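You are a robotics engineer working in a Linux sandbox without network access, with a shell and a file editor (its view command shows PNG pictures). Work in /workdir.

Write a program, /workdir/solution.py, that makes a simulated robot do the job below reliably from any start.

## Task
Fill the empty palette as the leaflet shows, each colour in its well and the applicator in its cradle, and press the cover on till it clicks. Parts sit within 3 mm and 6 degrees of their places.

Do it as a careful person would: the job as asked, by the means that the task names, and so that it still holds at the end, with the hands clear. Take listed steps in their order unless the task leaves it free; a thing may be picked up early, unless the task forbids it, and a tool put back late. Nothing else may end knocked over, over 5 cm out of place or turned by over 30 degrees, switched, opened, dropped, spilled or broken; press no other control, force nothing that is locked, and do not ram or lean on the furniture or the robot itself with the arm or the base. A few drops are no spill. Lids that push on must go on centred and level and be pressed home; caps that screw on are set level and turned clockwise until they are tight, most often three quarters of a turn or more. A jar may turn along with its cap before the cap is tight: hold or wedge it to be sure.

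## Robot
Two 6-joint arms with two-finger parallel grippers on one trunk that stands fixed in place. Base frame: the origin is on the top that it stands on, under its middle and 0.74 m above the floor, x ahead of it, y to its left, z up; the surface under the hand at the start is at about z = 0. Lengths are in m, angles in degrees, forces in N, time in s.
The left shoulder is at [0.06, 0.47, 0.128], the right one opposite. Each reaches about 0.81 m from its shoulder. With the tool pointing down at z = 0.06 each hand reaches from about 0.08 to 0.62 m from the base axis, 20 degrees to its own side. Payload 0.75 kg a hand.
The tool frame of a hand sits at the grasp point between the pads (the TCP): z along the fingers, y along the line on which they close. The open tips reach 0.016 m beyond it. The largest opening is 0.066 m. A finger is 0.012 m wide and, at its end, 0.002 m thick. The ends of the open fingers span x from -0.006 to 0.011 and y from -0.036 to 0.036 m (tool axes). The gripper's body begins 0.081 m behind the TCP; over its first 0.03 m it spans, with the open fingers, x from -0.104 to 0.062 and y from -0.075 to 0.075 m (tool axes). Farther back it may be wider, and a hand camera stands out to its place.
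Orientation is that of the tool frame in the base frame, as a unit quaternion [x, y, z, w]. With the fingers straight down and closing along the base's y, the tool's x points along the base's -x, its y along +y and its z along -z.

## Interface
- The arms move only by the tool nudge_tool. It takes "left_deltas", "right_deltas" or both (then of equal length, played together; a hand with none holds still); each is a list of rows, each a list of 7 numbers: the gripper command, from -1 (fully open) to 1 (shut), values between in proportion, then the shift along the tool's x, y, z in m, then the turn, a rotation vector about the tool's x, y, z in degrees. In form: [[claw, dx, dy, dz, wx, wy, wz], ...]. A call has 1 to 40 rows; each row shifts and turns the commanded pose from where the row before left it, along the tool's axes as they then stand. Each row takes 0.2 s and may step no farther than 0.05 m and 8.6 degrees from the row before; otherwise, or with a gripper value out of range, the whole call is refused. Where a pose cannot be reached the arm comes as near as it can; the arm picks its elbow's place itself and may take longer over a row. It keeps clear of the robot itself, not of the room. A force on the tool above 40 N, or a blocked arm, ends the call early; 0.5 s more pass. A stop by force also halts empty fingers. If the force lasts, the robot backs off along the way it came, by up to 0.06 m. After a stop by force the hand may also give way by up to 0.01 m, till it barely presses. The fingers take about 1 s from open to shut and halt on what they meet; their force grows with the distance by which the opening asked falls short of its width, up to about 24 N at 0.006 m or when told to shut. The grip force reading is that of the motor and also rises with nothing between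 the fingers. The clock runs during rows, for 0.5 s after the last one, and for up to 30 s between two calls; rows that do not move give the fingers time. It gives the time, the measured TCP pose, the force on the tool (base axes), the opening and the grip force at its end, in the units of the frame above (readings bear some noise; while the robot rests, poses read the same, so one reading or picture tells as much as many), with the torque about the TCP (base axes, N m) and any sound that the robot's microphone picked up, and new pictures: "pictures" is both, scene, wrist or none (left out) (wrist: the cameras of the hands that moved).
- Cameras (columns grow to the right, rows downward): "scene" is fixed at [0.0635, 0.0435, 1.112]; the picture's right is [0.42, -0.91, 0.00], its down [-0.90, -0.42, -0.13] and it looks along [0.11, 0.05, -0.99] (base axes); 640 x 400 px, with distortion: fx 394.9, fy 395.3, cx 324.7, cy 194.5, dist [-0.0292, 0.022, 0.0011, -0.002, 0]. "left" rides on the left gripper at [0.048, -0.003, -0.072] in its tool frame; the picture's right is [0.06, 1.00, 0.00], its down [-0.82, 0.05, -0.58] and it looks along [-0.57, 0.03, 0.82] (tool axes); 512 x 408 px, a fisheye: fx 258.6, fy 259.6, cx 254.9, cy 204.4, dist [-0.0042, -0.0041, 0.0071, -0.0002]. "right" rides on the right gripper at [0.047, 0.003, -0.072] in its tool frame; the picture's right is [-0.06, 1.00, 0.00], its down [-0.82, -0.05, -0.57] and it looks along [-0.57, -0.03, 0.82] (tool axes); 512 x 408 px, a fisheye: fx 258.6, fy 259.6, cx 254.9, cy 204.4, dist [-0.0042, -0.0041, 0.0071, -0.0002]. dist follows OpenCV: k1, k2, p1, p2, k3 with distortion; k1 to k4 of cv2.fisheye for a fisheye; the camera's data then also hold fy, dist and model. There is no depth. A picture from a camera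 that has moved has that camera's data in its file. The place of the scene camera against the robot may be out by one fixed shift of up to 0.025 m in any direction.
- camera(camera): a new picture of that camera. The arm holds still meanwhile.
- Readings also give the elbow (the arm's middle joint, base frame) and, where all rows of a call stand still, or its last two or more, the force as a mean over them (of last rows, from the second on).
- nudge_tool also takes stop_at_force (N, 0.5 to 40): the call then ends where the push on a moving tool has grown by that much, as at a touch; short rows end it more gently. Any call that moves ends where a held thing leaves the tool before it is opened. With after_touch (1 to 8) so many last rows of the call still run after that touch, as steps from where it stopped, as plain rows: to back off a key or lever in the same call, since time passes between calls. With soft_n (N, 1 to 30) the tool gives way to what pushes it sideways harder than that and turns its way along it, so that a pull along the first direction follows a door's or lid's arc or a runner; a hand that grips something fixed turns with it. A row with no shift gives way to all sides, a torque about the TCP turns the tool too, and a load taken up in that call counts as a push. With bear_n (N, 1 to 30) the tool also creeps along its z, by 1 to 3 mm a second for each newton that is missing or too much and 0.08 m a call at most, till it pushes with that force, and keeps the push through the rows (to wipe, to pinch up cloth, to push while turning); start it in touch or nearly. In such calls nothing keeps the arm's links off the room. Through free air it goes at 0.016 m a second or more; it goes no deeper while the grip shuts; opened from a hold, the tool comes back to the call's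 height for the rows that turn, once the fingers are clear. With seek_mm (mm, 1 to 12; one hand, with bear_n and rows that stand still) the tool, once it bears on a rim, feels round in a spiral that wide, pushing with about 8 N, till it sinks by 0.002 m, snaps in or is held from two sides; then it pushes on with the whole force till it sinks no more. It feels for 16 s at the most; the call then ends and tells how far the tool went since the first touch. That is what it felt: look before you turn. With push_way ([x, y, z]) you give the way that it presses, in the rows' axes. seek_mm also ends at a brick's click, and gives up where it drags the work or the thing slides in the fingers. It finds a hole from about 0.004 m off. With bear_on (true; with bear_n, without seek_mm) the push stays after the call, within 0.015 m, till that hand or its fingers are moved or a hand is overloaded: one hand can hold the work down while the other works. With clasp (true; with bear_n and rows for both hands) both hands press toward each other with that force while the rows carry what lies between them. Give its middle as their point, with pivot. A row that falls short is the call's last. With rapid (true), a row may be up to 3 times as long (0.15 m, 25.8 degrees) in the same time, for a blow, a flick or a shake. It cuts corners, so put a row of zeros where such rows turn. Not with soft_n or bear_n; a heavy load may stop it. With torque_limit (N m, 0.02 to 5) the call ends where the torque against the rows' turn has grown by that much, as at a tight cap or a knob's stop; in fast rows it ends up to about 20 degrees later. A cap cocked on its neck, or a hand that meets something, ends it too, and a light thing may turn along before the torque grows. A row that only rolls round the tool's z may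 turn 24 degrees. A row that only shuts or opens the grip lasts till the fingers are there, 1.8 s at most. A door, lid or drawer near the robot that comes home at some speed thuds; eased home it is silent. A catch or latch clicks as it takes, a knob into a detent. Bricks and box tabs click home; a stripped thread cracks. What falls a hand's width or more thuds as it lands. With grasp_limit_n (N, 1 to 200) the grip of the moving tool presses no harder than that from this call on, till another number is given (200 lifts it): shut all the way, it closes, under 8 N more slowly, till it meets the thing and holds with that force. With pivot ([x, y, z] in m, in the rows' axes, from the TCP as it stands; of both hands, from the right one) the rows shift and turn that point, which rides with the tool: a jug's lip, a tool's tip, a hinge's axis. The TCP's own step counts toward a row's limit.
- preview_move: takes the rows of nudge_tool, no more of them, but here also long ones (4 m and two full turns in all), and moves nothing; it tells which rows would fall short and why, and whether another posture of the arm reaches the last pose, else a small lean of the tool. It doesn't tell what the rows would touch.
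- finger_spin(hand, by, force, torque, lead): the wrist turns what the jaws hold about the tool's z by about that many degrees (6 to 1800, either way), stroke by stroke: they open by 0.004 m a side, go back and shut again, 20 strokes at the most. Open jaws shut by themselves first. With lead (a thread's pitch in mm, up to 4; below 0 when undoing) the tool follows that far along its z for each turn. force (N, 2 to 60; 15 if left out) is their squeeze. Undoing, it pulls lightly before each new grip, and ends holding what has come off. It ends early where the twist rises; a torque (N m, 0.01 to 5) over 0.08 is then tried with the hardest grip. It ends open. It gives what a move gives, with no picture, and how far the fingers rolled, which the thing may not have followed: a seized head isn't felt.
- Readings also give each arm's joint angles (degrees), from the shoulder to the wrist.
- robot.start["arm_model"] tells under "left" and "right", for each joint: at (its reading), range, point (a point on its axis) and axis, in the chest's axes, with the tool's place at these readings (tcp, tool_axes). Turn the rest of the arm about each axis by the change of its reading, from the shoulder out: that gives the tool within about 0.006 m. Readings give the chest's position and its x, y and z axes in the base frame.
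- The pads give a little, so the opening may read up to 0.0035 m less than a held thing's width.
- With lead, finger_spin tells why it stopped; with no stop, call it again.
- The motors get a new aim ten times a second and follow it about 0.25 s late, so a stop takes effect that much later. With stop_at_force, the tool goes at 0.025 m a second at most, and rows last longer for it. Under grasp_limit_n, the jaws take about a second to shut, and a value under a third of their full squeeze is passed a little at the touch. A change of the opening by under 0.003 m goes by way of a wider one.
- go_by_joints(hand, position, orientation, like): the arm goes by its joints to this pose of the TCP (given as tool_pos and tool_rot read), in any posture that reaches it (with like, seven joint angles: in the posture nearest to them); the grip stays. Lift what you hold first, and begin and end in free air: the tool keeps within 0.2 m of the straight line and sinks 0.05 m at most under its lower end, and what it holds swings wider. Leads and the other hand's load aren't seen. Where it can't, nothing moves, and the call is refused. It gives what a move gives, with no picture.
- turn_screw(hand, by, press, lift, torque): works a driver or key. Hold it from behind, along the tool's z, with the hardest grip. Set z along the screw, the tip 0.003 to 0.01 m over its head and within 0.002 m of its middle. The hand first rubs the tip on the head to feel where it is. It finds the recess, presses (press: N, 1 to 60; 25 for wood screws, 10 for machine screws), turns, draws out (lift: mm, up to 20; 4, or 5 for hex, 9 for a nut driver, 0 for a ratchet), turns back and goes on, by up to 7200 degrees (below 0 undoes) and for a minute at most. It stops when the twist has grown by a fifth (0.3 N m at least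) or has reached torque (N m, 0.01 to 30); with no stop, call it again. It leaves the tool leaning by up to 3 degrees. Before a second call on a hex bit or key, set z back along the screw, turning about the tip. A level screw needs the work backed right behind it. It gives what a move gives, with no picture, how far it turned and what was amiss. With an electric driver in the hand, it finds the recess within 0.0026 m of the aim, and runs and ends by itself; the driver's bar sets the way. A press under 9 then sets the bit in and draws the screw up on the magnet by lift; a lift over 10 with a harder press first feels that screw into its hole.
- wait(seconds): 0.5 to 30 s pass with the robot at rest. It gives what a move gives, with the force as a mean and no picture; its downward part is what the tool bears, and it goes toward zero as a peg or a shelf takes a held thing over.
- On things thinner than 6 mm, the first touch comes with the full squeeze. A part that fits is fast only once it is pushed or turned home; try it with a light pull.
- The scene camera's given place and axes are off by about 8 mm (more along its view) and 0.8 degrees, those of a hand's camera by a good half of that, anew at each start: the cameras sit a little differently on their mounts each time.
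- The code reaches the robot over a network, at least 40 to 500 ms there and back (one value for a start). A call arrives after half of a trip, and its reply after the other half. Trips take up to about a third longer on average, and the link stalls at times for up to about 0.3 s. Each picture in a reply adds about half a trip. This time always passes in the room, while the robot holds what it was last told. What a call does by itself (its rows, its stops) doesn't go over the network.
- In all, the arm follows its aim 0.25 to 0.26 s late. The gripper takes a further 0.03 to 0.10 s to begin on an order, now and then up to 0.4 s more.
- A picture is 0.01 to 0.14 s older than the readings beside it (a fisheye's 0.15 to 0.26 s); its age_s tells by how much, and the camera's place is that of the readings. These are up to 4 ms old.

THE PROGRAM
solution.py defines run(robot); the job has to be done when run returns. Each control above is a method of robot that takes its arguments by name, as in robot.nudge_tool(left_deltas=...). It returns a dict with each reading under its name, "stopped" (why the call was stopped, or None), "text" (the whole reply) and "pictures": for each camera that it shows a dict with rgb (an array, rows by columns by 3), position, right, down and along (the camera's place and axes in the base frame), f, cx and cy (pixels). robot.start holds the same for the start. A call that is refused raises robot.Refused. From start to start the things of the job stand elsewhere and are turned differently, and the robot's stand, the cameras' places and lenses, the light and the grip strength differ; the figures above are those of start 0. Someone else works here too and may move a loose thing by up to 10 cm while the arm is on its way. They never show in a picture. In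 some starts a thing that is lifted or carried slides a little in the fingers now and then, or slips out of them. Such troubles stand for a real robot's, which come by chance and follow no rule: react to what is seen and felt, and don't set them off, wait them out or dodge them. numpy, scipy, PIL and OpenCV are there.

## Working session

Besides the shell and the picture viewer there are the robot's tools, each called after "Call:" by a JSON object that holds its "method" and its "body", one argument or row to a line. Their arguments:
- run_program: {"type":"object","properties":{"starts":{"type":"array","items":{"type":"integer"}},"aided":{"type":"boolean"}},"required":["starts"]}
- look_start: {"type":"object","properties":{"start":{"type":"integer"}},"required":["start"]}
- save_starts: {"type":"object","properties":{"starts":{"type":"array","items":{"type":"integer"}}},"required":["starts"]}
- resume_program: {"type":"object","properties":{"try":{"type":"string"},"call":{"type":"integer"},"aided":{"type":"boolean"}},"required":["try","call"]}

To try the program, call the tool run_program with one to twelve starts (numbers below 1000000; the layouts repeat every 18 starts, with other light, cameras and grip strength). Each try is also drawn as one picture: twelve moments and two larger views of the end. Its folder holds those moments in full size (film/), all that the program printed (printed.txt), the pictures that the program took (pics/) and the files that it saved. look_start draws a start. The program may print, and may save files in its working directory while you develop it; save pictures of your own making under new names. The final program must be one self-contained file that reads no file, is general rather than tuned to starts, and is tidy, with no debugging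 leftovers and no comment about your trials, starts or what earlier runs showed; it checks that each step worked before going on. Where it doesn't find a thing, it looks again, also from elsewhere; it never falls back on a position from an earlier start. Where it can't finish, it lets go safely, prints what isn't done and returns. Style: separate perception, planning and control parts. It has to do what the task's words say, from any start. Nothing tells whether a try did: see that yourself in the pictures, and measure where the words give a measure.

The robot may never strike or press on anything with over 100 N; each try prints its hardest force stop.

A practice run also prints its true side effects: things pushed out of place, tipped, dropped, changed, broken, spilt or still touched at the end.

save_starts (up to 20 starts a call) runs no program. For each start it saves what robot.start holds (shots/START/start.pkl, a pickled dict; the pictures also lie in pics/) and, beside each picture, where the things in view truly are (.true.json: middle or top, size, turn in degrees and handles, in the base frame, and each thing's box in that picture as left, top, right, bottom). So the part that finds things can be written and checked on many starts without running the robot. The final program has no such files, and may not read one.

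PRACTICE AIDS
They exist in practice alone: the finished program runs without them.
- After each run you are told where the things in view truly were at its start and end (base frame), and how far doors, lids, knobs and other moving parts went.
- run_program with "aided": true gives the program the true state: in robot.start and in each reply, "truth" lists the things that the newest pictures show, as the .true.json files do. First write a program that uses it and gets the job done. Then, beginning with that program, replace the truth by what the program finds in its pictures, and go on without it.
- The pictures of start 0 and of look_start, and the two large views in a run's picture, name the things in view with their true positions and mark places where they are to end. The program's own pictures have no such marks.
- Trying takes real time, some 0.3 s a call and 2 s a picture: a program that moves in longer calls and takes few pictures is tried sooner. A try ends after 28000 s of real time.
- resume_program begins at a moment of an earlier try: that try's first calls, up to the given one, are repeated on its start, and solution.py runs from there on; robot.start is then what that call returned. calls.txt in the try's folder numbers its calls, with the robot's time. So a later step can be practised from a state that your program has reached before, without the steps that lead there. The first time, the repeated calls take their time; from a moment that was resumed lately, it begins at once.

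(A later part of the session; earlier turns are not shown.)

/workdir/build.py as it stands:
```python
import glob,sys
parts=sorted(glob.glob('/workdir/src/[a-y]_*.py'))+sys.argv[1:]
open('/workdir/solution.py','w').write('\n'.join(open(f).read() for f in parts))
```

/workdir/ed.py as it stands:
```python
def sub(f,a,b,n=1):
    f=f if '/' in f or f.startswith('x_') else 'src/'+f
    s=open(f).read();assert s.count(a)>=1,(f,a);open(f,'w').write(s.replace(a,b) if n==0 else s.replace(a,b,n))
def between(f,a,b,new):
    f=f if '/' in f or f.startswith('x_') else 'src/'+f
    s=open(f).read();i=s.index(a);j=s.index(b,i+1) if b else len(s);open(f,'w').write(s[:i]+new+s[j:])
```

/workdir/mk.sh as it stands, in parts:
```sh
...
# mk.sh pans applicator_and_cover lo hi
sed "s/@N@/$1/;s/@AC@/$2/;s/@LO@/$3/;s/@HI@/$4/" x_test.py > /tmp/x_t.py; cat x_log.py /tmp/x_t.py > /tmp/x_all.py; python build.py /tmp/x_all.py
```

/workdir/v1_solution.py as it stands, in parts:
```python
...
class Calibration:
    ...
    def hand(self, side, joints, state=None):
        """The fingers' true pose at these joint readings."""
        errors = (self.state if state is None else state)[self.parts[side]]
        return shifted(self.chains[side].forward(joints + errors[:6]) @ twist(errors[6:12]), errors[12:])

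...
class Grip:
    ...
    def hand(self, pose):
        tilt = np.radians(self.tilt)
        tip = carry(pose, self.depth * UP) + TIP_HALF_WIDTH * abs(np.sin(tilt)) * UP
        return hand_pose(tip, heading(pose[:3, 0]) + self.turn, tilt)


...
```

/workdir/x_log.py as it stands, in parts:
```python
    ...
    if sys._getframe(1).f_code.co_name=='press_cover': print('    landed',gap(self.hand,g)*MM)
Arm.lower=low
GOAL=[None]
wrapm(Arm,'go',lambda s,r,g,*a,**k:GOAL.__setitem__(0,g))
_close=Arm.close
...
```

Call:
{"method": "run_program", "body": {
  "starts": [200,201,202,203,204,205,206,207,208,209,210,211]
}}

```text
start 200: the program ran to its end; ended at 788 s after 280 calls; force stops 0; side effects: none; picture: runs/023_start200/film.png
truly, at the start (base frame, m): empty palette middle [0.362, -0.086, 0.009], turned 6.0 degrees; cream eyeshadow pan middle [0.266, 0.23, 0.011], turned 89.0 degrees; yellow eyeshadow pan middle [0.612, 0.246, 0.007], turned -126.0 degrees; orange eyeshadow pan middle [0.437, 0.177, 0.011], turned 76.0 degrees; red eyeshadow pan middle [0.541, 0.27, 0.007], turned -70.0 degrees; pink eyeshadow pan middle [0.482, 0.37, 0.007], turned 66.0 degrees; purple eyeshadow pan middle [0.379, 0.092, 0.011], turned 96.0 degrees; blue eyeshadow pan middle [0.179, 0.131, 0.007], turned -97.0 degrees; teal eyeshadow pan middle [0.162, 0.075, 0.007], turned -82.0 degrees; green eyeshadow pan middle [0.24, 0.367, 0.007], turned 11.0 degrees; brown eyeshadow pan middle [0.159, 0.235, 0.007], turned 75.0 degrees; grey eyeshadow pan middle [0.105, 0.197, 0.007], turned 103.0 degrees; black eyeshadow pan middle [0.248, 0.147, 0.011], turned 115.0 degrees; double-ended applicator middle [0.149, -0.23, 0.005], turned 172.0 degrees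; clear palette cover middle [0.377, -0.351, 0.024], turned -88.0 degrees; gold eyeshadow pan middle [0.376, 0.283, 0.011], turned 90.0 degrees
truly, at the end (base frame, m): empty palette middle [0.364, -0.084, 0.009], turned 6.0 degrees; cream eyeshadow pan middle [0.29, -0.038, 0.014], turned -45.0 degrees; yellow eyeshadow pan middle [0.335, -0.034, 0.014], turned 180.0 degrees; orange eyeshadow pan middle [0.381, -0.03, 0.014], turned 36.0 degrees; red eyeshadow pan middle [0.427, -0.024, 0.014], turned -19.0 degrees; pink eyeshadow pan middle [0.294, -0.08, 0.014], turned 146.0 degrees; purple eyeshadow pan middle [0.339, -0.076, 0.014], turned 102.0 degrees; blue eyeshadow pan middle [0.386, -0.071, 0.014], turned 74.0 degrees; teal eyeshadow pan middle [0.431, -0.067, 0.014], turned -136.0 degrees; green eyeshadow pan middle [0.298, -0.122, 0.014], turned 137.0 degrees; brown eyeshadow pan middle [0.344, -0.117, 0.014], turned -130.0 degrees; grey eyeshadow pan middle [0.39, -0.112, 0.014], turned 46.0 degrees; black eyeshadow pan middle [0.435, -0.108, 0.014], turned -15.0 degrees; double-ended applicator middle [0.37, -0.148, 0.017], turned -175.0 degrees; clear palette cover middle [0.364, -0.084, 0.025], turned 6.0 degrees; palette cover tray middle [0.349, -0.352, 0.005], turned -88.0 degrees
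Setback: the cream pan is not where it was
Setback: the cream pan is not where it was

start 201: the program ran to its end; ended at 753 s after 298 calls; force stops 0; side effects: none; picture: runs/023_start201/film.png
truly, at the start (base frame, m): empty palette middle [0.345, -0.068, 0.009], turned -90.0 degrees; cream eyeshadow pan middle [0.267, 0.298, 0.011], turned 88.0 degrees; yellow eyeshadow pan middle [0.439, 0.231, 0.011], turned -68.0 degrees; orange eyeshadow pan middle [0.158, 0.247, 0.007], turned 131.0 degrees; red eyeshadow pan middle [0.35, 0.408, 0.007], turned -142.0 degrees; pink eyeshadow pan middle [0.158, 0.156, 0.007], turned -120.0 degrees; purple eyeshadow pan middle [0.225, -0.104, 0.007], turned 83.0 degrees; blue eyeshadow pan middle [0.204, -0.161, 0.007], turned -109.0 degrees; teal eyeshadow pan middle [0.396, 0.171, 0.011], turned 107.0 degrees; green eyeshadow pan middle [0.473, -0.069, 0.007], turned 102.0 degrees; brown eyeshadow pan middle [0.28, 0.227, 0.011], turned 75.0 degrees; grey eyeshadow pan middle [0.174, 0.08, 0.007], turned -136.0 degrees; black eyeshadow pan middle [0.565, 0.157, 0.007], turned -79.0 degrees; double-ended applicator middle [0.181, -0.034, 0.005], turned -96.0 degrees; clear palette cover middle [0.333, -0.357, 0.024], turned -98.0 degrees; white eyeshadow pan middle [0.317, 0.163, 0.011], turned 90.0 degrees
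truly, at the end (base frame, m): empty palette middle [0.345, -0.067, 0.009], turned -90.0 degrees; cream eyeshadow pan middle [0.398, 0.002, 0.014], turned -4.0 degrees; yellow eyeshadow pan middle [0.398, -0.044, 0.014], turned 53.0 degrees; orange eyeshadow pan middle [0.399, -0.09, 0.014], turned -64.0 degrees; red eyeshadow pan middle [0.398, -0.136, 0.014], turned -127.0 degrees; pink eyeshadow pan middle [0.357, 0.002, 0.014], turned 150.0 degrees; purple eyeshadow pan middle [0.356, -0.044, 0.014], turned 98.0 degrees; blue eyeshadow pan middle [0.357, -0.09, 0.014], turned -170.0 degrees; teal eyeshadow pan middle [0.356, -0.135, 0.014], turned 63.0 degrees; green eyeshadow pan middle [0.314, 0.003, 0.014], turned 102.0 degrees; brown eyeshadow pan middle [0.314, -0.043, 0.014], turned -60.0 degrees; grey eyeshadow pan middle [0.315, -0.09, 0.014], turned 89.0 degrees; black eyeshadow pan middle [0.314, -0.136, 0.014], turned 26.0 degrees; double-ended applicator middle [0.282, -0.067, 0.017], turned -90.0 degrees; clear palette cover middle [0.345, -0.067, 0.025], turned -90.0 degrees; palette cover tray middle [0.305, -0.353, 0.005], turned -98.0 degrees

start 202: the program ran to its end; ended at 667 s after 267 calls; force stops 0; side effects: none; picture: runs/023_start202/film.png
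truly, at the start (base frame, m): empty palette middle [0.247, -0.021, 0.009], turned -85.0 degrees; cream eyeshadow pan middle [0.187, 0.221, 0.007], turned -110.0 degrees; yellow eyeshadow pan middle [0.461, 0.065, 0.007], turned 89.0 degrees; orange eyeshadow pan middle [0.209, 0.428, 0.007], turned 3.0 degrees; red eyeshadow pan middle [0.536, 0.258, 0.007], turned -15.0 degrees; pink eyeshadow pan middle [0.39, 0.076, 0.007], turned 117.0 degrees; purple eyeshadow pan middle [0.124, 0.209, 0.007], turned -77.0 degrees; blue eyeshadow pan middle [0.443, 0.276, 0.011], turned 165.0 degrees; teal eyeshadow pan middle [0.348, 0.413, 0.007], turned -43.0 degrees; green eyeshadow pan middle [0.401, -0.103, 0.007], turned -175.0 degrees; brown eyeshadow pan middle [0.16, 0.141, 0.007], turned -94.0 degrees; grey eyeshadow pan middle [0.378, 0.47, 0.007], turned -100.0 degrees; black eyeshadow pan middle [0.056, 0.177, 0.007], turned 180.0 degrees; double-ended applicator middle [0.248, -0.272, 0.009], turned -90.0 degrees; clear palette cover middle [0.373, -0.272, 0.024], turned -90.0 degrees; gold eyeshadow pan middle [0.376, 0.333, 0.011], turned 90.0 degrees
truly, at the end (base frame, m): empty palette middle [0.248, -0.019, 0.009], turned -85.0 degrees; cream eyeshadow pan middle [0.294, 0.055, 0.014], turned -120.0 degrees; yellow eyeshadow pan middle [0.299, 0.009, 0.014], turned 109.0 degrees; orange eyeshadow pan middle [0.302, -0.037, 0.014], turned -157.0 degrees; red eyeshadow pan middle [0.306, -0.083, 0.014], turned 5.0 degrees; pink eyeshadow pan middle [0.252, 0.051, 0.014], turned -159.0 degrees; purple eyeshadow pan middle [0.257, 0.006, 0.014], turned -163.0 degrees; blue eyeshadow pan middle [0.261, -0.04, 0.014], turned 170.0 degrees; teal eyeshadow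 pan middle [0.264, -0.086, 0.014], turned 97.0 degrees; green eyeshadow pan middle [0.211, 0.047, 0.014], turned -111.0 degrees; brown eyeshadow pan middle [0.215, 0.001, 0.014], turned -150.0 degrees; grey eyeshadow pan middle [0.219, -0.045, 0.014], turned 144.0 degrees; black eyeshadow pan middle [0.222, -0.09, 0.014], turned 124.0 degrees; double-ended applicator middle [0.184, -0.026, 0.017], turned -85.0 degrees; clear palette cover middle [0.248, -0.019, 0.025], turned -85.0 degrees; palette cover tray middle [0.345, -0.272, 0.005], turned -90.0 degrees
Setback: the pink pan is not where it was
Setback: the pink pan is not where it was
Setback: the cover does not click

start 203: the program ran to its end; ended at 739 s after 267 calls; force stops 0; side effects: none; picture: runs/023_start203/film.png
truly, at the start (base frame, m): empty palette middle [0.221, -0.034, 0.009], turned 175.0 degrees; cream eyeshadow pan middle [0.143, 0.21, 0.007], turned 45.0 degrees; yellow eyeshadow pan middle [0.219, 0.343, 0.011], turned 65.0 degrees; orange eyeshadow pan middle [0.075, 0.208, 0.007], turned 93.0 degrees; red eyeshadow pan middle [0.254, 0.285, 0.011], turned 50.0 degrees; pink eyeshadow pan middle [0.523, 0.306, 0.007], turned -4.0 degrees; purple eyeshadow pan middle [0.116, 0.148, 0.007], turned -166.0 degrees; blue eyeshadow pan middle [0.366, -0.013, 0.007], turned -175.0 degrees; teal eyeshadow pan middle [0.212, 0.199, 0.011], turned -69.0 degrees; green eyeshadow pan middle [0.237, 0.411, 0.007], turned -171.0 degrees; brown eyeshadow pan middle [0.319, 0.172, 0.011], turned 80.0 degrees; grey eyeshadow pan middle [0.425, 0.01, 0.007], turned -134.0 degrees; black eyeshadow pan middle [0.304, 0.089, 0.007], turned -109.0 degrees; double-ended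 applicator middle [0.067, -0.206, 0.005], turned -66.0 degrees; clear palette cover middle [0.317, -0.284, 0.024], turned -89.0 degrees; gold eyeshadow pan middle [0.326, 0.333, 0.011], turned 90.0 degrees
truly, at the end (base frame, m): empty palette middle [0.221, -0.034, 0.009], turned 175.0 degrees; cream eyeshadow pan middle [0.285, -0.093, 0.014], turned 147.0 degrees; yellow eyeshadow pan middle [0.239, -0.089, 0.014], turned 62.0 degrees; orange eyeshadow pan middle [0.193, -0.085, 0.014], turned -168.0 degrees; red eyeshadow pan middle [0.148, -0.081, 0.014], turned 46.0 degrees; pink eyeshadow pan middle [0.288, -0.051, 0.014], turned 65.0 degrees; purple eyeshadow pan middle [0.242, -0.047, 0.014], turned -80.0 degrees; blue eyeshadow pan middle [0.197, -0.043, 0.014], turned 134.0 degrees; teal eyeshadow pan middle [0.151, -0.039, 0.014], turned -102.0 degrees; green eyeshadow pan middle [0.291, -0.009, 0.014], turned -24.0 degrees; brown eyeshadow pan middle [0.246, -0.006, 0.014], turned 150.0 degrees; grey eyeshadow pan middle [0.2, -0.001, 0.014], turned -63.0 degrees; black eyeshadow pan middle [0.155, 0.002, 0.014], turned -158.0 degrees; double-ended applicator middle [0.226, 0.03, 0.017], turned 176.0 degrees; clear palette cover middle [0.221, -0.034, 0.025], turned -5.0 degrees; gold eyeshadow pan middle [0.326, 0.333, 0.011], turned 90.0 degrees
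Setback: the green pan is not where it was
Setback: the green pan is not where it was

start 204: the program ran to its end; ended at 782 s after 284 calls; force stops 0; side effects: none; picture: runs/023_start204/film.png
truly, at the start (base frame, m): empty palette middle [0.345, -0.068, 0.009], turned -90.0 degrees; cream eyeshadow pan middle [0.55, 0.231, 0.007], turned -16.0 degrees; yellow eyeshadow pan middle [0.364, 0.405, 0.007], turned -30.0 degrees; orange eyeshadow pan middle [0.448, 0.199, 0.011], turned 131.0 degrees; red eyeshadow pan middle [0.62, 0.277, 0.007], turned 99.0 degrees; pink eyeshadow pan middle [0.441, 0.254, 0.011], turned 35.0 degrees; purple eyeshadow pan middle [0.229, -0.024, 0.007], turned -20.0 degrees; blue eyeshadow pan middle [0.157, 0.366, 0.007], turned 177.0 degrees; teal eyeshadow pan middle [0.087, 0.127, 0.007], turned 144.0 degrees; green eyeshadow pan middle [0.177, 0.037, 0.007], turned 175.0 degrees; brown eyeshadow pan middle [0.181, 0.262, 0.007], turned 0.0 degrees; grey eyeshadow pan middle [0.24, 0.204, 0.011], turned 88.0 degrees; black eyeshadow pan middle [0.475, 0.013, 0.007], turned -109.0 degrees; double-ended applicator middle [0.135, -0.153, 0.005], turned -123.0 degrees; clear palette cover middle [0.351, -0.371, 0.024], turned -91.0 degrees; white eyeshadow pan middle [0.317, 0.164, 0.011], turned 90.0 degrees
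truly, at the end (base frame, m): empty palette middle [0.345, -0.068, 0.009], turned -90.0 degrees; cream eyeshadow pan middle [0.398, 0.001, 0.014], turned -30.0 degrees; yellow eyeshadow pan middle [0.399, -0.045, 0.014], turned 60.0 degrees; orange eyeshadow pan middle [0.399, -0.091, 0.014], turned -65.0 degrees; red eyeshadow pan middle [0.399, -0.137, 0.014], turned 9.0 degrees; pink eyeshadow pan middle [0.357, 0.001, 0.014], turned -131.0 degrees; purple eyeshadow pan middle [0.356, -0.045, 0.014], turned -52.0 degrees; blue eyeshadow pan middle [0.356, -0.091, 0.014], turned 13.0 degrees; teal eyeshadow pan middle [0.356, -0.137, 0.014], turned -156.0 degrees; green eyeshadow pan middle [0.315, 0.001, 0.014], turned -36.0 degrees; brown eyeshadow pan middle [0.314, -0.046, 0.014], turned -135.0 degrees; grey eyeshadow pan middle [0.314, -0.092, 0.014], turned 42.0 degrees; black eyeshadow pan middle [0.315, -0.137, 0.014], turned -139.0 degrees; double-ended applicator middle [0.282, -0.069, 0.017], turned -90.0 degrees; clear palette cover middle [0.345, -0.068, 0.025], turned -90.0 degrees; palette cover tray middle [0.323, -0.371, 0.005], turned -91.0 degrees

start 205: the program ran to its end; ended at 773 s after 283 calls; force stops 0; side effects: none; picture: runs/023_start205/film.png
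truly, at the start (base frame, m): empty palette middle [0.345, -0.068, 0.009], turned -90.0 degrees; cream eyeshadow pan middle [0.206, 0.364, 0.007], turned 112.0 degrees; yellow eyeshadow pan middle [0.261, 0.418, 0.007], turned 18.0 degrees; orange eyeshadow pan middle [0.351, 0.339, 0.007], turned -113.0 degrees; red eyeshadow pan middle [0.04, 0.149, 0.007], turned -48.0 degrees; pink eyeshadow pan middle [0.168, 0.156, 0.007], turned 69.0 degrees; purple eyeshadow pan middle [0.443, 0.173, 0.011], turned 115.0 degrees; blue eyeshadow pan middle [0.388, 0.396, 0.007], turned 83.0 degrees; teal eyeshadow pan middle [0.381, 0.09, 0.011], turned -136.0 degrees; green eyeshadow pan middle [0.099, 0.209, 0.007], turned -111.0 degrees; brown eyeshadow pan middle [0.613, 0.189, 0.007], turned -121.0 degrees; grey eyeshadow pan middle [0.615, 0.259, 0.007], turned -48.0 degrees; black eyeshadow pan middle [0.241, 0.174, 0.011], turned -16.0 degrees; double-ended applicator middle [0.138, -0.16, 0.005], turned -54.0 degrees; clear palette cover middle [0.366, -0.365, 0.024], turned -83.0 degrees; gold eyeshadow pan middle [0.376, 0.283, 0.011], turned 90.0 degrees
truly, at the end (base frame, m): empty palette middle [0.345, -0.068, 0.009], turned -90.0 degrees; cream eyeshadow pan middle [0.399, 0.001, 0.014], turned -143.0 degrees; yellow eyeshadow pan middle [0.398, -0.045, 0.014], turned 121.0 degrees; orange eyeshadow pan middle [0.398, -0.091, 0.014], turned 112.0 degrees; red eyeshadow pan middle [0.398, -0.137, 0.014], turned -4.0 degrees; pink eyeshadow pan middle [0.356, 0.001, 0.014], turned -20.0 degrees; purple eyeshadow pan middle [0.357, -0.045, 0.014], turned 85.0 degrees; blue eyeshadow pan middle [0.356, -0.091, 0.014], turned -126.0 degrees; teal eyeshadow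 pan middle [0.357, -0.137, 0.014], turned -45.0 degrees; green eyeshadow pan middle [0.315, 0.0, 0.014], turned -5.0 degrees; brown eyeshadow pan middle [0.315, -0.045, 0.014], turned -151.0 degrees; grey eyeshadow pan middle [0.315, -0.091, 0.014], turned -107.0 degrees; black eyeshadow pan middle [0.314, -0.137, 0.014], turned -105.0 degrees; double-ended applicator middle [0.282, -0.068, 0.017], turned -90.0 degrees; clear palette cover middle [0.345, -0.068, 0.025], turned -90.0 degrees; palette cover tray middle [0.338, -0.368, 0.005], turned -83.0 degrees
Setback: the brown pan is not where it was

start 206: the program ran to its end; ended at 703 s after 253 calls; force stops 0; side effects: none; picture: runs/023_start206/film.png
truly, at the start (base frame, m): empty palette middle [0.311, -0.058, 0.009], turned 19.0 degrees; cream eyeshadow pan middle [0.368, 0.393, 0.007], turned 8.0 degrees; yellow eyeshadow pan middle [0.589, 0.157, 0.007], turned -91.0 degrees; orange eyeshadow pan middle [0.29, 0.225, 0.011], turned 33.0 degrees; red eyeshadow pan middle [0.444, 0.15, 0.011], turned 164.0 degrees; pink eyeshadow pan middle [0.484, -0.089, 0.007], turned 140.0 degrees; purple eyeshadow pan middle [0.263, 0.104, 0.011], turned -75.0 degrees; blue eyeshadow pan middle [0.266, 0.297, 0.011], turned 156.0 degrees; teal eyeshadow pan middle [0.563, 0.279, 0.007], turned 93.0 degrees; green eyeshadow pan middle [0.282, 0.378, 0.007], turned 74.0 degrees; brown eyeshadow pan middle [0.226, 0.401, 0.007], turned 76.0 degrees; grey eyeshadow pan middle [0.142, 0.046, 0.007], turned -179.0 degrees; black eyeshadow pan middle [0.116, 0.101, 0.007], turned -141.0 degrees; double-ended applicator middle [0.145, -0.233, 0.005], turned 159.0 degrees; clear palette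 cover middle [0.377, -0.324, 0.024], turned -91.0 degrees; palette cover tray middle [0.349, -0.324, 0.005], turned -91.0 degrees
truly, at the end (base frame, m): empty palette middle [0.311, -0.058, 0.009], turned 19.0 degrees; cream eyeshadow pan middle [0.228, -0.03, 0.014], turned 42.0 degrees; yellow eyeshadow pan middle [0.272, -0.015, 0.014], turned 167.0 degrees; orange eyeshadow pan middle [0.315, 0.0, 0.014], turned 111.0 degrees; red eyeshadow pan middle [0.359, 0.016, 0.014], turned -160.0 degrees; pink eyeshadow pan middle [0.243, -0.069, 0.014], turned 83.0 degrees; purple eyeshadow pan middle [0.286, -0.055, 0.014], turned 154.0 degrees; blue eyeshadow pan middle [0.33, -0.04, 0.014], turned 143.0 degrees; teal eyeshadow pan middle [0.373, -0.024, 0.014], turned 6.0 degrees; green eyeshadow pan middle [0.256, -0.11, 0.014], turned -133.0 degrees; brown eyeshadow pan middle [0.299, -0.094, 0.014], turned 170.0 degrees; grey eyeshadow pan middle [0.344, -0.08, 0.014], turned 169.0 degrees; black eyeshadow pan middle [0.386, -0.064, 0.014], turned -169.0 degrees; double-ended applicator middle [0.332, -0.118, 0.017], turned -162.0 degrees; clear palette cover middle [0.311, -0.058, 0.025], turned 19.0 degrees; palette cover tray middle [0.349, -0.324, 0.005], turned -91.0 degrees

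start 207: the program ran to its end; ended at 805 s after 295 calls; force stops 0; side effects: none; picture: runs/023_start207/film.png
truly, at the start (base frame, m): empty palette middle [0.368, -0.053, 0.009], turned -17.0 degrees; cream eyeshadow pan middle [0.124, -0.026, 0.007], turned 61.0 degrees; yellow eyeshadow pan middle [0.567, 0.174, 0.007], turned 96.0 degrees; orange eyeshadow pan middle [0.535, 0.249, 0.007], turned 176.0 degrees; red eyeshadow pan middle [0.589, 0.263, 0.007], turned 22.0 degrees; pink eyeshadow pan middle [0.317, 0.353, 0.007], turned 45.0 degrees; purple eyeshadow pan middle [0.307, 0.416, 0.007], turned -126.0 degrees; blue eyeshadow pan middle [0.268, 0.161, 0.011], turned -148.0 degrees; teal eyeshadow pan middle [0.378, 0.385, 0.007], turned -159.0 degrees; green eyeshadow pan middle [0.206, -0.077, 0.007], turned 10.0 degrees; brown eyeshadow pan middle [0.116, 0.247, 0.007], turned -146.0 degrees; grey eyeshadow pan middle [0.174, 0.194, 0.007], turned 173.0 degrees; black eyeshadow pan middle [0.155, 0.075, 0.007], turned -141.0 degrees; double-ended applicator middle [0.124, -0.199, 0.005], turned -119.0 degrees; clear palette cover middle [0.392, -0.301, 0.024], turned -92.0 degrees; white eyeshadow pan middle [0.317, 0.164, 0.011], turned 90.0 degrees
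truly, at the end (base frame, m): empty palette middle [0.367, -0.052, 0.009], turned -17.0 degrees; cream eyeshadow pan middle [0.318, 0.019, 0.014], turned -48.0 degrees; yellow eyeshadow pan middle [0.361, 0.005, 0.014], turned 49.0 degrees; orange eyeshadow pan middle [0.405, -0.008, 0.014], turned 116.0 degrees; red eyeshadow pan middle [0.449, -0.023, 0.014], turned -41.0 degrees; pink eyeshadow pan middle [0.304, -0.021, 0.014], turned 16.0 degrees; purple eyeshadow pan middle [0.348, -0.035, 0.014], turned 81.0 degrees; blue eyeshadow pan middle [0.393, -0.049, 0.014], turned -29.0 degrees; teal eyeshadow pan middle [0.436, -0.062, 0.014], turned -41.0 degrees; green eyeshadow pan middle [0.292, -0.062, 0.014], turned -157.0 degrees; brown eyeshadow pan middle [0.336, -0.076, 0.014], turned 17.0 degrees; grey eyeshadow pan middle [0.38, -0.089, 0.014], turned -40.0 degrees; black eyeshadow pan middle [0.424, -0.102, 0.014], turned 171.0 degrees; double-ended applicator middle [0.348, -0.114, 0.017], turned 163.0 degrees; clear palette cover middle [0.367, -0.052, 0.025], turned -17.0 degrees; palette cover tray middle [0.364, -0.301, 0.005], turned -92.0 degrees
Setback: the right arm was stopped: stopped in row 19 (right hand): the held thing left the tool; the commanded pose is now the measured one
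Setback: the cream pan is not where it was
Setback: the cover does not click

start 208: the program ran to its end; ended at 875 s after 329 calls; force stops 0; side effects: none; picture: runs/023_start208/film.png
truly, at the start (base frame, m): empty palette middle [0.345, -0.068, 0.009], turned -90.0 degrees; cream eyeshadow pan middle [0.17, 0.24, 0.007], turned -54.0 degrees; yellow eyeshadow pan middle [0.515, 0.327, 0.007], turned 1.0 degrees; orange eyeshadow pan middle [0.438, 0.279, 0.011], turned 89.0 degrees; red eyeshadow pan middle [0.337, 0.395, 0.007], turned 148.0 degrees; pink eyeshadow pan middle [0.409, 0.183, 0.011], turned -40.0 degrees; purple eyeshadow pan middle [0.199, 0.08, 0.007], turned -44.0 degrees; blue eyeshadow pan middle [0.195, -0.16, 0.007], turned 20.0 degrees; teal eyeshadow pan middle [0.391, 0.404, 0.007], turned -9.0 degrees; green eyeshadow pan middle [0.059, 0.1, 0.007], turned 74.0 degrees; brown eyeshadow pan middle [0.176, 0.15, 0.007], turned -67.0 degrees; grey eyeshadow pan middle [0.436, 0.354, 0.007], turned 7.0 degrees; black eyeshadow pan middle [0.59, 0.266, 0.007], turned 113.0 degrees; double-ended applicator middle [0.155, -0.268, 0.005], turned 80.0 degrees; clear palette cover middle [0.37, -0.33, 0.024], turned -92.0 degrees; gold eyeshadow pan middle [0.376, 0.283, 0.011], turned 90.0 degrees
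truly, at the end (base frame, m): empty palette middle [0.346, -0.067, 0.009], turned -90.0 degrees; cream eyeshadow pan middle [0.398, 0.002, 0.014], turned -158.0 degrees; yellow eyeshadow pan middle [0.399, -0.044, 0.014], turned 78.0 degrees; orange eyeshadow pan middle [0.399, -0.089, 0.014], turned 14.0 degrees; red eyeshadow pan middle [0.4, -0.135, 0.014], turned 43.0 degrees; pink eyeshadow pan middle [0.357, 0.002, 0.014], turned -68.0 degrees; purple eyeshadow pan middle [0.357, -0.044, 0.014], turned -28.0 degrees; blue eyeshadow pan middle [0.357, -0.09, 0.014], turned -24.0 degrees; teal eyeshadow pan middle [0.357, -0.136, 0.014], turned -68.0 degrees; green eyeshadow pan middle [0.315, 0.002, 0.014], turned 76.0 degrees; brown eyeshadow pan middle [0.315, -0.044, 0.014], turned -171.0 degrees; grey eyeshadow pan middle [0.315, -0.09, 0.014], turned -159.0 degrees; black eyeshadow pan middle [0.315, -0.137, 0.014], turned -22.0 degrees; double-ended applicator middle [0.282, -0.067, 0.017], turned 90.0 degrees; clear palette cover middle [0.346, -0.067, 0.025], turned -90.0 degrees; palette cover tray middle [0.342, -0.329, 0.005], turned -92.0 degrees
Setback: the red pan is not where it was
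Setback: the red pan is not where it was
Setback: the pink pan is not where it was
Setback: the fingers do not get down to the purple pan
Setback: the green pan is not found

start 209: the program ran to its end; ended at 838 s after 300 calls; force stops 0; side effects: none; picture: runs/023_start209/film.png
truly, at the start (base frame, m): empty palette middle [0.345, -0.068, 0.009], turned -90.0 degrees; cream eyeshadow pan middle [0.558, 0.306, 0.007], turned 163.0 degrees; yellow eyeshadow pan middle [0.2, 0.018, 0.007], turned -140.0 degrees; orange eyeshadow pan middle [0.124, 0.246, 0.007], turned -40.0 degrees; red eyeshadow pan middle [0.556, 0.199, 0.007], turned -9.0 degrees; pink eyeshadow pan middle [0.462, 0.333, 0.007], turned -163.0 degrees; purple eyeshadow pan middle [0.251, 0.224, 0.011], turned 62.0 degrees; blue eyeshadow pan middle [0.432, 0.156, 0.011], turned -9.0 degrees; teal eyeshadow pan middle [0.311, 0.408, 0.007], turned 77.0 degrees; green eyeshadow pan middle [0.475, 0.026, 0.007], turned 122.0 degrees; brown eyeshadow pan middle [0.238, 0.377, 0.007], turned 152.0 degrees; grey eyeshadow pan middle [0.25, 0.146, 0.011], turned 176.0 degrees; black eyeshadow pan middle [0.193, 0.152, 0.007], turned 170.0 degrees; double-ended applicator middle [0.165, -0.18, 0.005], turned -141.0 degrees; clear palette cover middle [0.364, -0.364, 0.024], turned -87.0 degrees; gold eyeshadow pan middle [0.376, 0.283, 0.011], turned 90.0 degrees
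truly, at the end (base frame, m): empty palette middle [0.346, -0.069, 0.009], turned -90.0 degrees; cream eyeshadow pan middle [0.399, 0.0, 0.014], turned 87.0 degrees; yellow eyeshadow pan middle [0.398, -0.047, 0.014], turned -21.0 degrees; orange eyeshadow pan middle [0.398, -0.092, 0.014], turned 169.0 degrees; red eyeshadow pan middle [0.398, -0.138, 0.014], turned -40.0 degrees; pink eyeshadow pan middle [0.357, 0.0, 0.014], turned 120.0 degrees; purple eyeshadow pan middle [0.356, -0.046, 0.014], turned 31.0 degrees; blue eyeshadow pan middle [0.356, -0.093, 0.014], turned -144.0 degrees; teal eyeshadow pan middle [0.356, -0.139, 0.014], turned 31.0 degrees; green eyeshadow pan middle [0.315, 0.001, 0.014], turned -133.0 degrees; brown eyeshadow pan middle [0.315, -0.046, 0.014], turned 2.0 degrees; grey eyeshadow pan middle [0.314, -0.091, 0.014], turned -80.0 degrees; black eyeshadow pan middle [0.314, -0.138, 0.014], turned 113.0 degrees; double-ended applicator middle [0.281, -0.069, 0.017], turned -90.0 degrees; clear palette cover middle [0.346, -0.069, 0.025], turned -90.0 degrees; palette cover tray middle [0.336, -0.365, 0.005], turned -87.0 degrees
Setback: the palette is not where it was
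Setback: the black pan does not sit in its place

start 210: the program ran to its end; ended at 779 s after 283 calls; force stops 0; side effects: none; picture: runs/023_start210/film.png
truly, at the start (base frame, m): empty palette middle [0.384, -0.049, 0.009], turned 178.0 degrees; cream eyeshadow pan middle [0.481, 0.329, 0.007], turned 176.0 degrees; yellow eyeshadow pan middle [0.587, 0.204, 0.007], turned 179.0 degrees; orange eyeshadow pan middle [0.322, 0.278, 0.011], turned -53.0 degrees; red eyeshadow pan middle [0.245, 0.166, 0.011], turned 67.0 degrees; pink eyeshadow pan middle [0.227, 0.042, 0.007], turned -27.0 degrees; purple eyeshadow pan middle [0.411, 0.154, 0.011], turned -63.0 degrees; blue eyeshadow pan middle [0.399, 0.365, 0.007], turned 35.0 degrees; teal eyeshadow pan middle [0.263, 0.221, 0.011], turned 27.0 degrees; green eyeshadow pan middle [0.264, 0.356, 0.007], turned -68.0 degrees; brown eyeshadow pan middle [0.172, 0.143, 0.007], turned 137.0 degrees; grey eyeshadow pan middle [0.079, 0.22, 0.007], turned 60.0 degrees; black eyeshadow pan middle [0.066, 0.143, 0.007], turned -55.0 degrees; double-ended applicator middle [0.195, -0.109, 0.005], turned 48.0 degrees; clear palette cover middle [0.362, -0.346, 0.024], turned -83.0 degrees; gold eyeshadow pan middle [0.376, 0.283, 0.011], turned 90.0 degrees
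truly, at the end (base frame, m): empty palette middle [0.384, -0.05, 0.009], turned 179.0 degrees; cream eyeshadow pan middle [0.452, -0.105, 0.014], turned -36.0 degrees; yellow eyeshadow pan middle [0.406, -0.103, 0.014], turned 147.0 degrees; orange eyeshadow pan middle [0.36, -0.103, 0.014], turned 4.0 degrees; red eyeshadow pan middle [0.315, -0.1, 0.014], turned 19.0 degrees; pink eyeshadow pan middle [0.453, -0.062, 0.014], turned -75.0 degrees; purple eyeshadow pan middle [0.407, -0.062, 0.014], turned 9.0 degrees; blue eyeshadow pan middle [0.362, -0.06, 0.014], turned 153.0 degrees; teal eyeshadow pan middle [0.316, -0.059, 0.014], turned 130.0 degrees; green eyeshadow pan middle [0.455, -0.021, 0.014], turned 66.0 degrees; brown eyeshadow pan middle [0.408, -0.02, 0.014], turned -75.0 degrees; grey eyeshadow pan middle [0.362, -0.018, 0.014], turned -151.0 degrees; black eyeshadow pan middle [0.317, -0.016, 0.014], turned 49.0 degrees; double-ended applicator middle [0.385, 0.014, 0.017], turned 179.0 degrees; clear palette cover middle [0.384, -0.05, 0.025], turned -2.0 degrees; palette cover tray middle [0.334, -0.349, 0.005], turned -83.0 degrees
Setback: the yellow pan is not where it was
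Setback: the yellow pan is not where it was
Setback: the yellow pan is not where it was

start 211: the program ran to its end; ended at 836 s after 324 calls; force stops 0; side effects: none; picture: runs/023_start211/film.png
truly, at the start (base frame, m): empty palette middle [0.345, -0.068, 0.009], turned -90.0 degrees; cream eyeshadow pan middle [0.605, 0.336, 0.007], turned -101.0 degrees; yellow eyeshadow pan middle [0.466, -0.17, 0.007], turned -82.0 degrees; orange eyeshadow pan middle [0.427, 0.377, 0.007], turned -48.0 degrees; red eyeshadow pan middle [0.57, 0.194, 0.007], turned -79.0 degrees; pink eyeshadow pan middle [0.575, 0.258, 0.007], turned -38.0 degrees; purple eyeshadow pan middle [0.365, 0.1, 0.011], turned -142.0 degrees; blue eyeshadow pan middle [0.242, 0.097, 0.011], turned -162.0 degrees; teal eyeshadow pan middle [0.427, 0.17, 0.011], turned -62.0 degrees; green eyeshadow pan middle [0.351, 0.213, 0.011], turned 117.0 degrees; brown eyeshadow pan middle [0.129, 0.209, 0.007], turned -71.0 degrees; grey eyeshadow pan middle [0.478, 0.015, 0.007], turned 101.0 degrees; black eyeshadow pan middle [0.267, 0.276, 0.011], turned 48.0 degrees; double-ended applicator middle [0.196, -0.108, 0.005], turned 121.0 degrees; clear palette cover middle [0.341, -0.366, 0.024], turned -93.0 degrees; white eyeshadow pan middle [0.317, 0.164, 0.011], turned 90.0 degrees
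truly, at the end (base frame, m): empty palette middle [0.346, -0.068, 0.009], turned -90.0 degrees; cream eyeshadow pan middle [0.398, 0.001, 0.014], turned -130.0 degrees; yellow eyeshadow pan middle [0.398, -0.045, 0.014], turned -38.0 degrees; orange eyeshadow pan middle [0.399, -0.091, 0.014], turned -78.0 degrees; red eyeshadow pan middle [0.398, -0.137, 0.014], turned 129.0 degrees; pink eyeshadow pan middle [0.357, 0.001, 0.014], turned -68.0 degrees; purple eyeshadow pan middle [0.357, -0.045, 0.014], turned 128.0 degrees; blue eyeshadow pan middle [0.357, -0.092, 0.014], turned 138.0 degrees; teal eyeshadow pan middle [0.357, -0.137, 0.014], turned 176.0 degrees; green eyeshadow pan middle [0.314, 0.001, 0.014], turned 163.0 degrees; brown eyeshadow pan middle [0.315, -0.045, 0.014], turned 156.0 degrees; grey eyeshadow pan middle [0.314, -0.091, 0.014], turned 87.0 degrees; black eyeshadow pan middle [0.314, -0.137, 0.014], turned 18.0 degrees; double-ended applicator middle [0.282, -0.069, 0.017], turned 91.0 degrees; clear palette cover middle [0.346, -0.068, 0.025], turned -90.0 degrees; palette cover tray middle [0.313, -0.364, 0.005], turned -93.0 degrees
Setback: the blue pan is not where it was
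```

```bash
cd /workdir; ls runs/023_start202 runs/023_start202/film; ls runs/023_start202/pics | tail -12; tail -32 runs/023_start202/calls.txt | cut -c1-260
```

```text
runs/023_start202:
calls.txt
film
film.png
pics
printed.txt
solution.py

runs/023_start202/film:
00_0s.png
01_24s.png
02_57s.png
03_100s.png
04_128s.png
05_161s.png
06_224s.png
07_287s.png
08_359s.png
09_445s.png
10_551s.png
11_667s.png
277_right.json
277_right.png
279_right.json
279_right.png
285_right.json
285_right.png
286_right.json
286_right.png
297_right.json
297_right.png
298_right.json
298_right.png
236 619.9 s nudge_tool
237 622.1 s nudge_tool
238 623.1 s nudge_tool
239 623.9 s nudge_tool
240 625.5 s nudge_tool
241 627.1 s nudge_tool
242 630.7 s nudge_tool
243 632.9 s nudge_tool
244 634.0 s nudge_tool
245 635.0 s nudge_tool
246 636.0 s nudge_tool
247 638.2 s nudge_tool
248 639.4 s nudge_tool
249 640.5 s nudge_tool
250 641.7 s nudge_tool
251 642.9 s nudge_tool
252 644.1 s nudge_tool
253 645.7 s nudge_tool
254 647.5 s nudge_tool
255 649.7 s nudge_tool
256 650.9 s nudge_tool
257 651.9 s nudge_tool
258 652.9 s nudge_tool
259 655.1 s nudge_tool
260 656.3 s nudge_tool
261 657.5 s nudge_tool
262 658.7 s nudge_tool
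263 659.9 s nudge_tool
264 660.6 s nudge_tool
265 662.0 s nudge_tool
266 663.8 s nudge_tool
267 667.5 s nudge_tool
```

View /workdir/runs/023_start202/film.png

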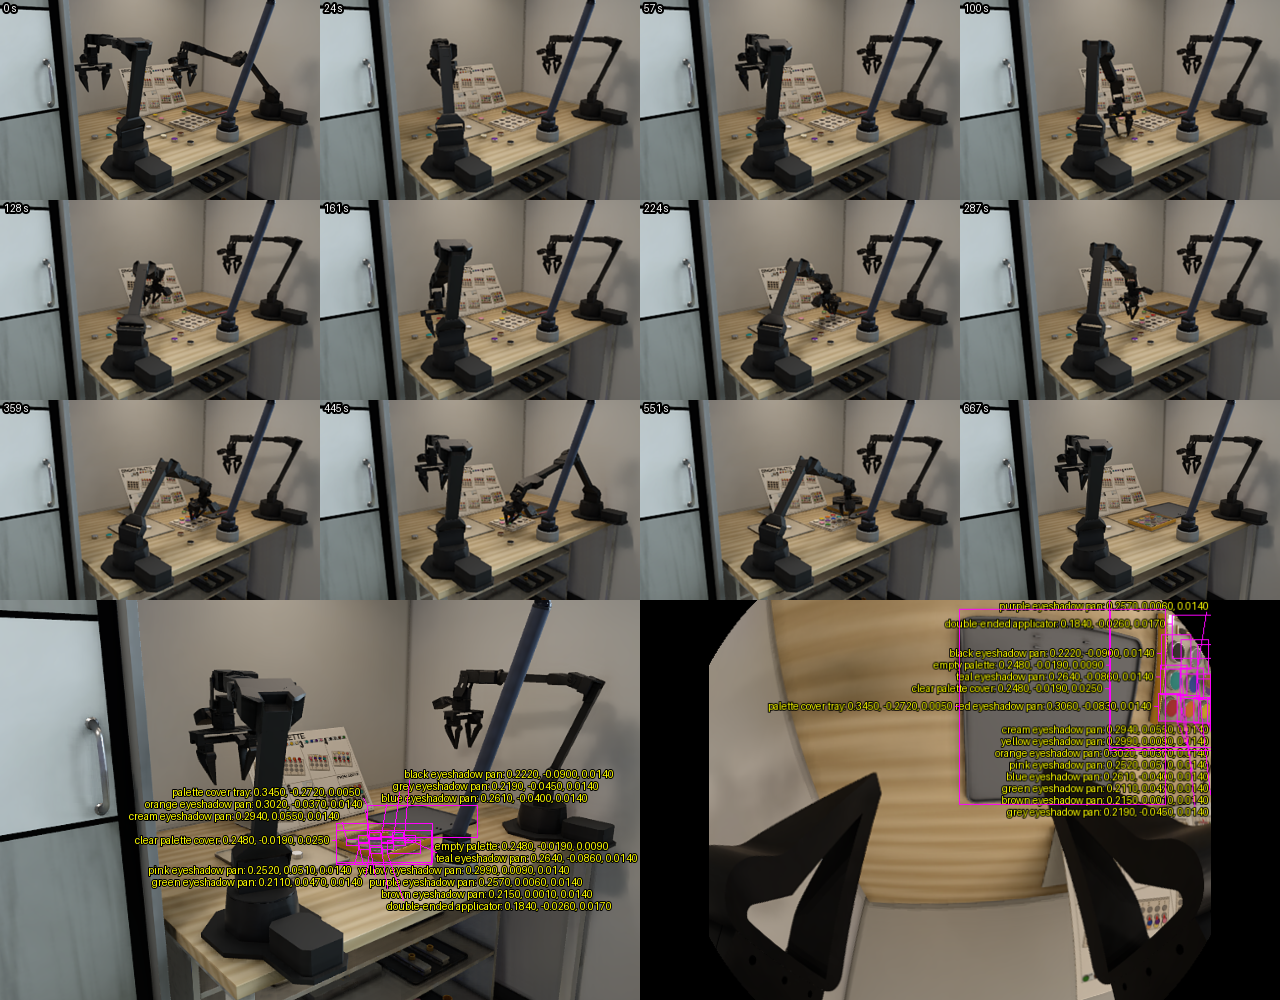

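```bash
cd /workdir && python - <<'E'
from ed import *
sub('x_log.py',"Arm.lower=low\n","Arm.lower=low\nwrapm(Arm,'push',lambda s,r,d:print('    push z',f'{s.hand[2,3]*1e3:.1f}',s.reply[s.side+'_wrist_force'],[ (t['centre'],t['tilt'],t['yaw']) for t in s.reply.get('truth') or [] if t['name'] in('clear palette cover','empty palette')]))\n")
E
python build.py x_log.py
```

```text
(no output)
```

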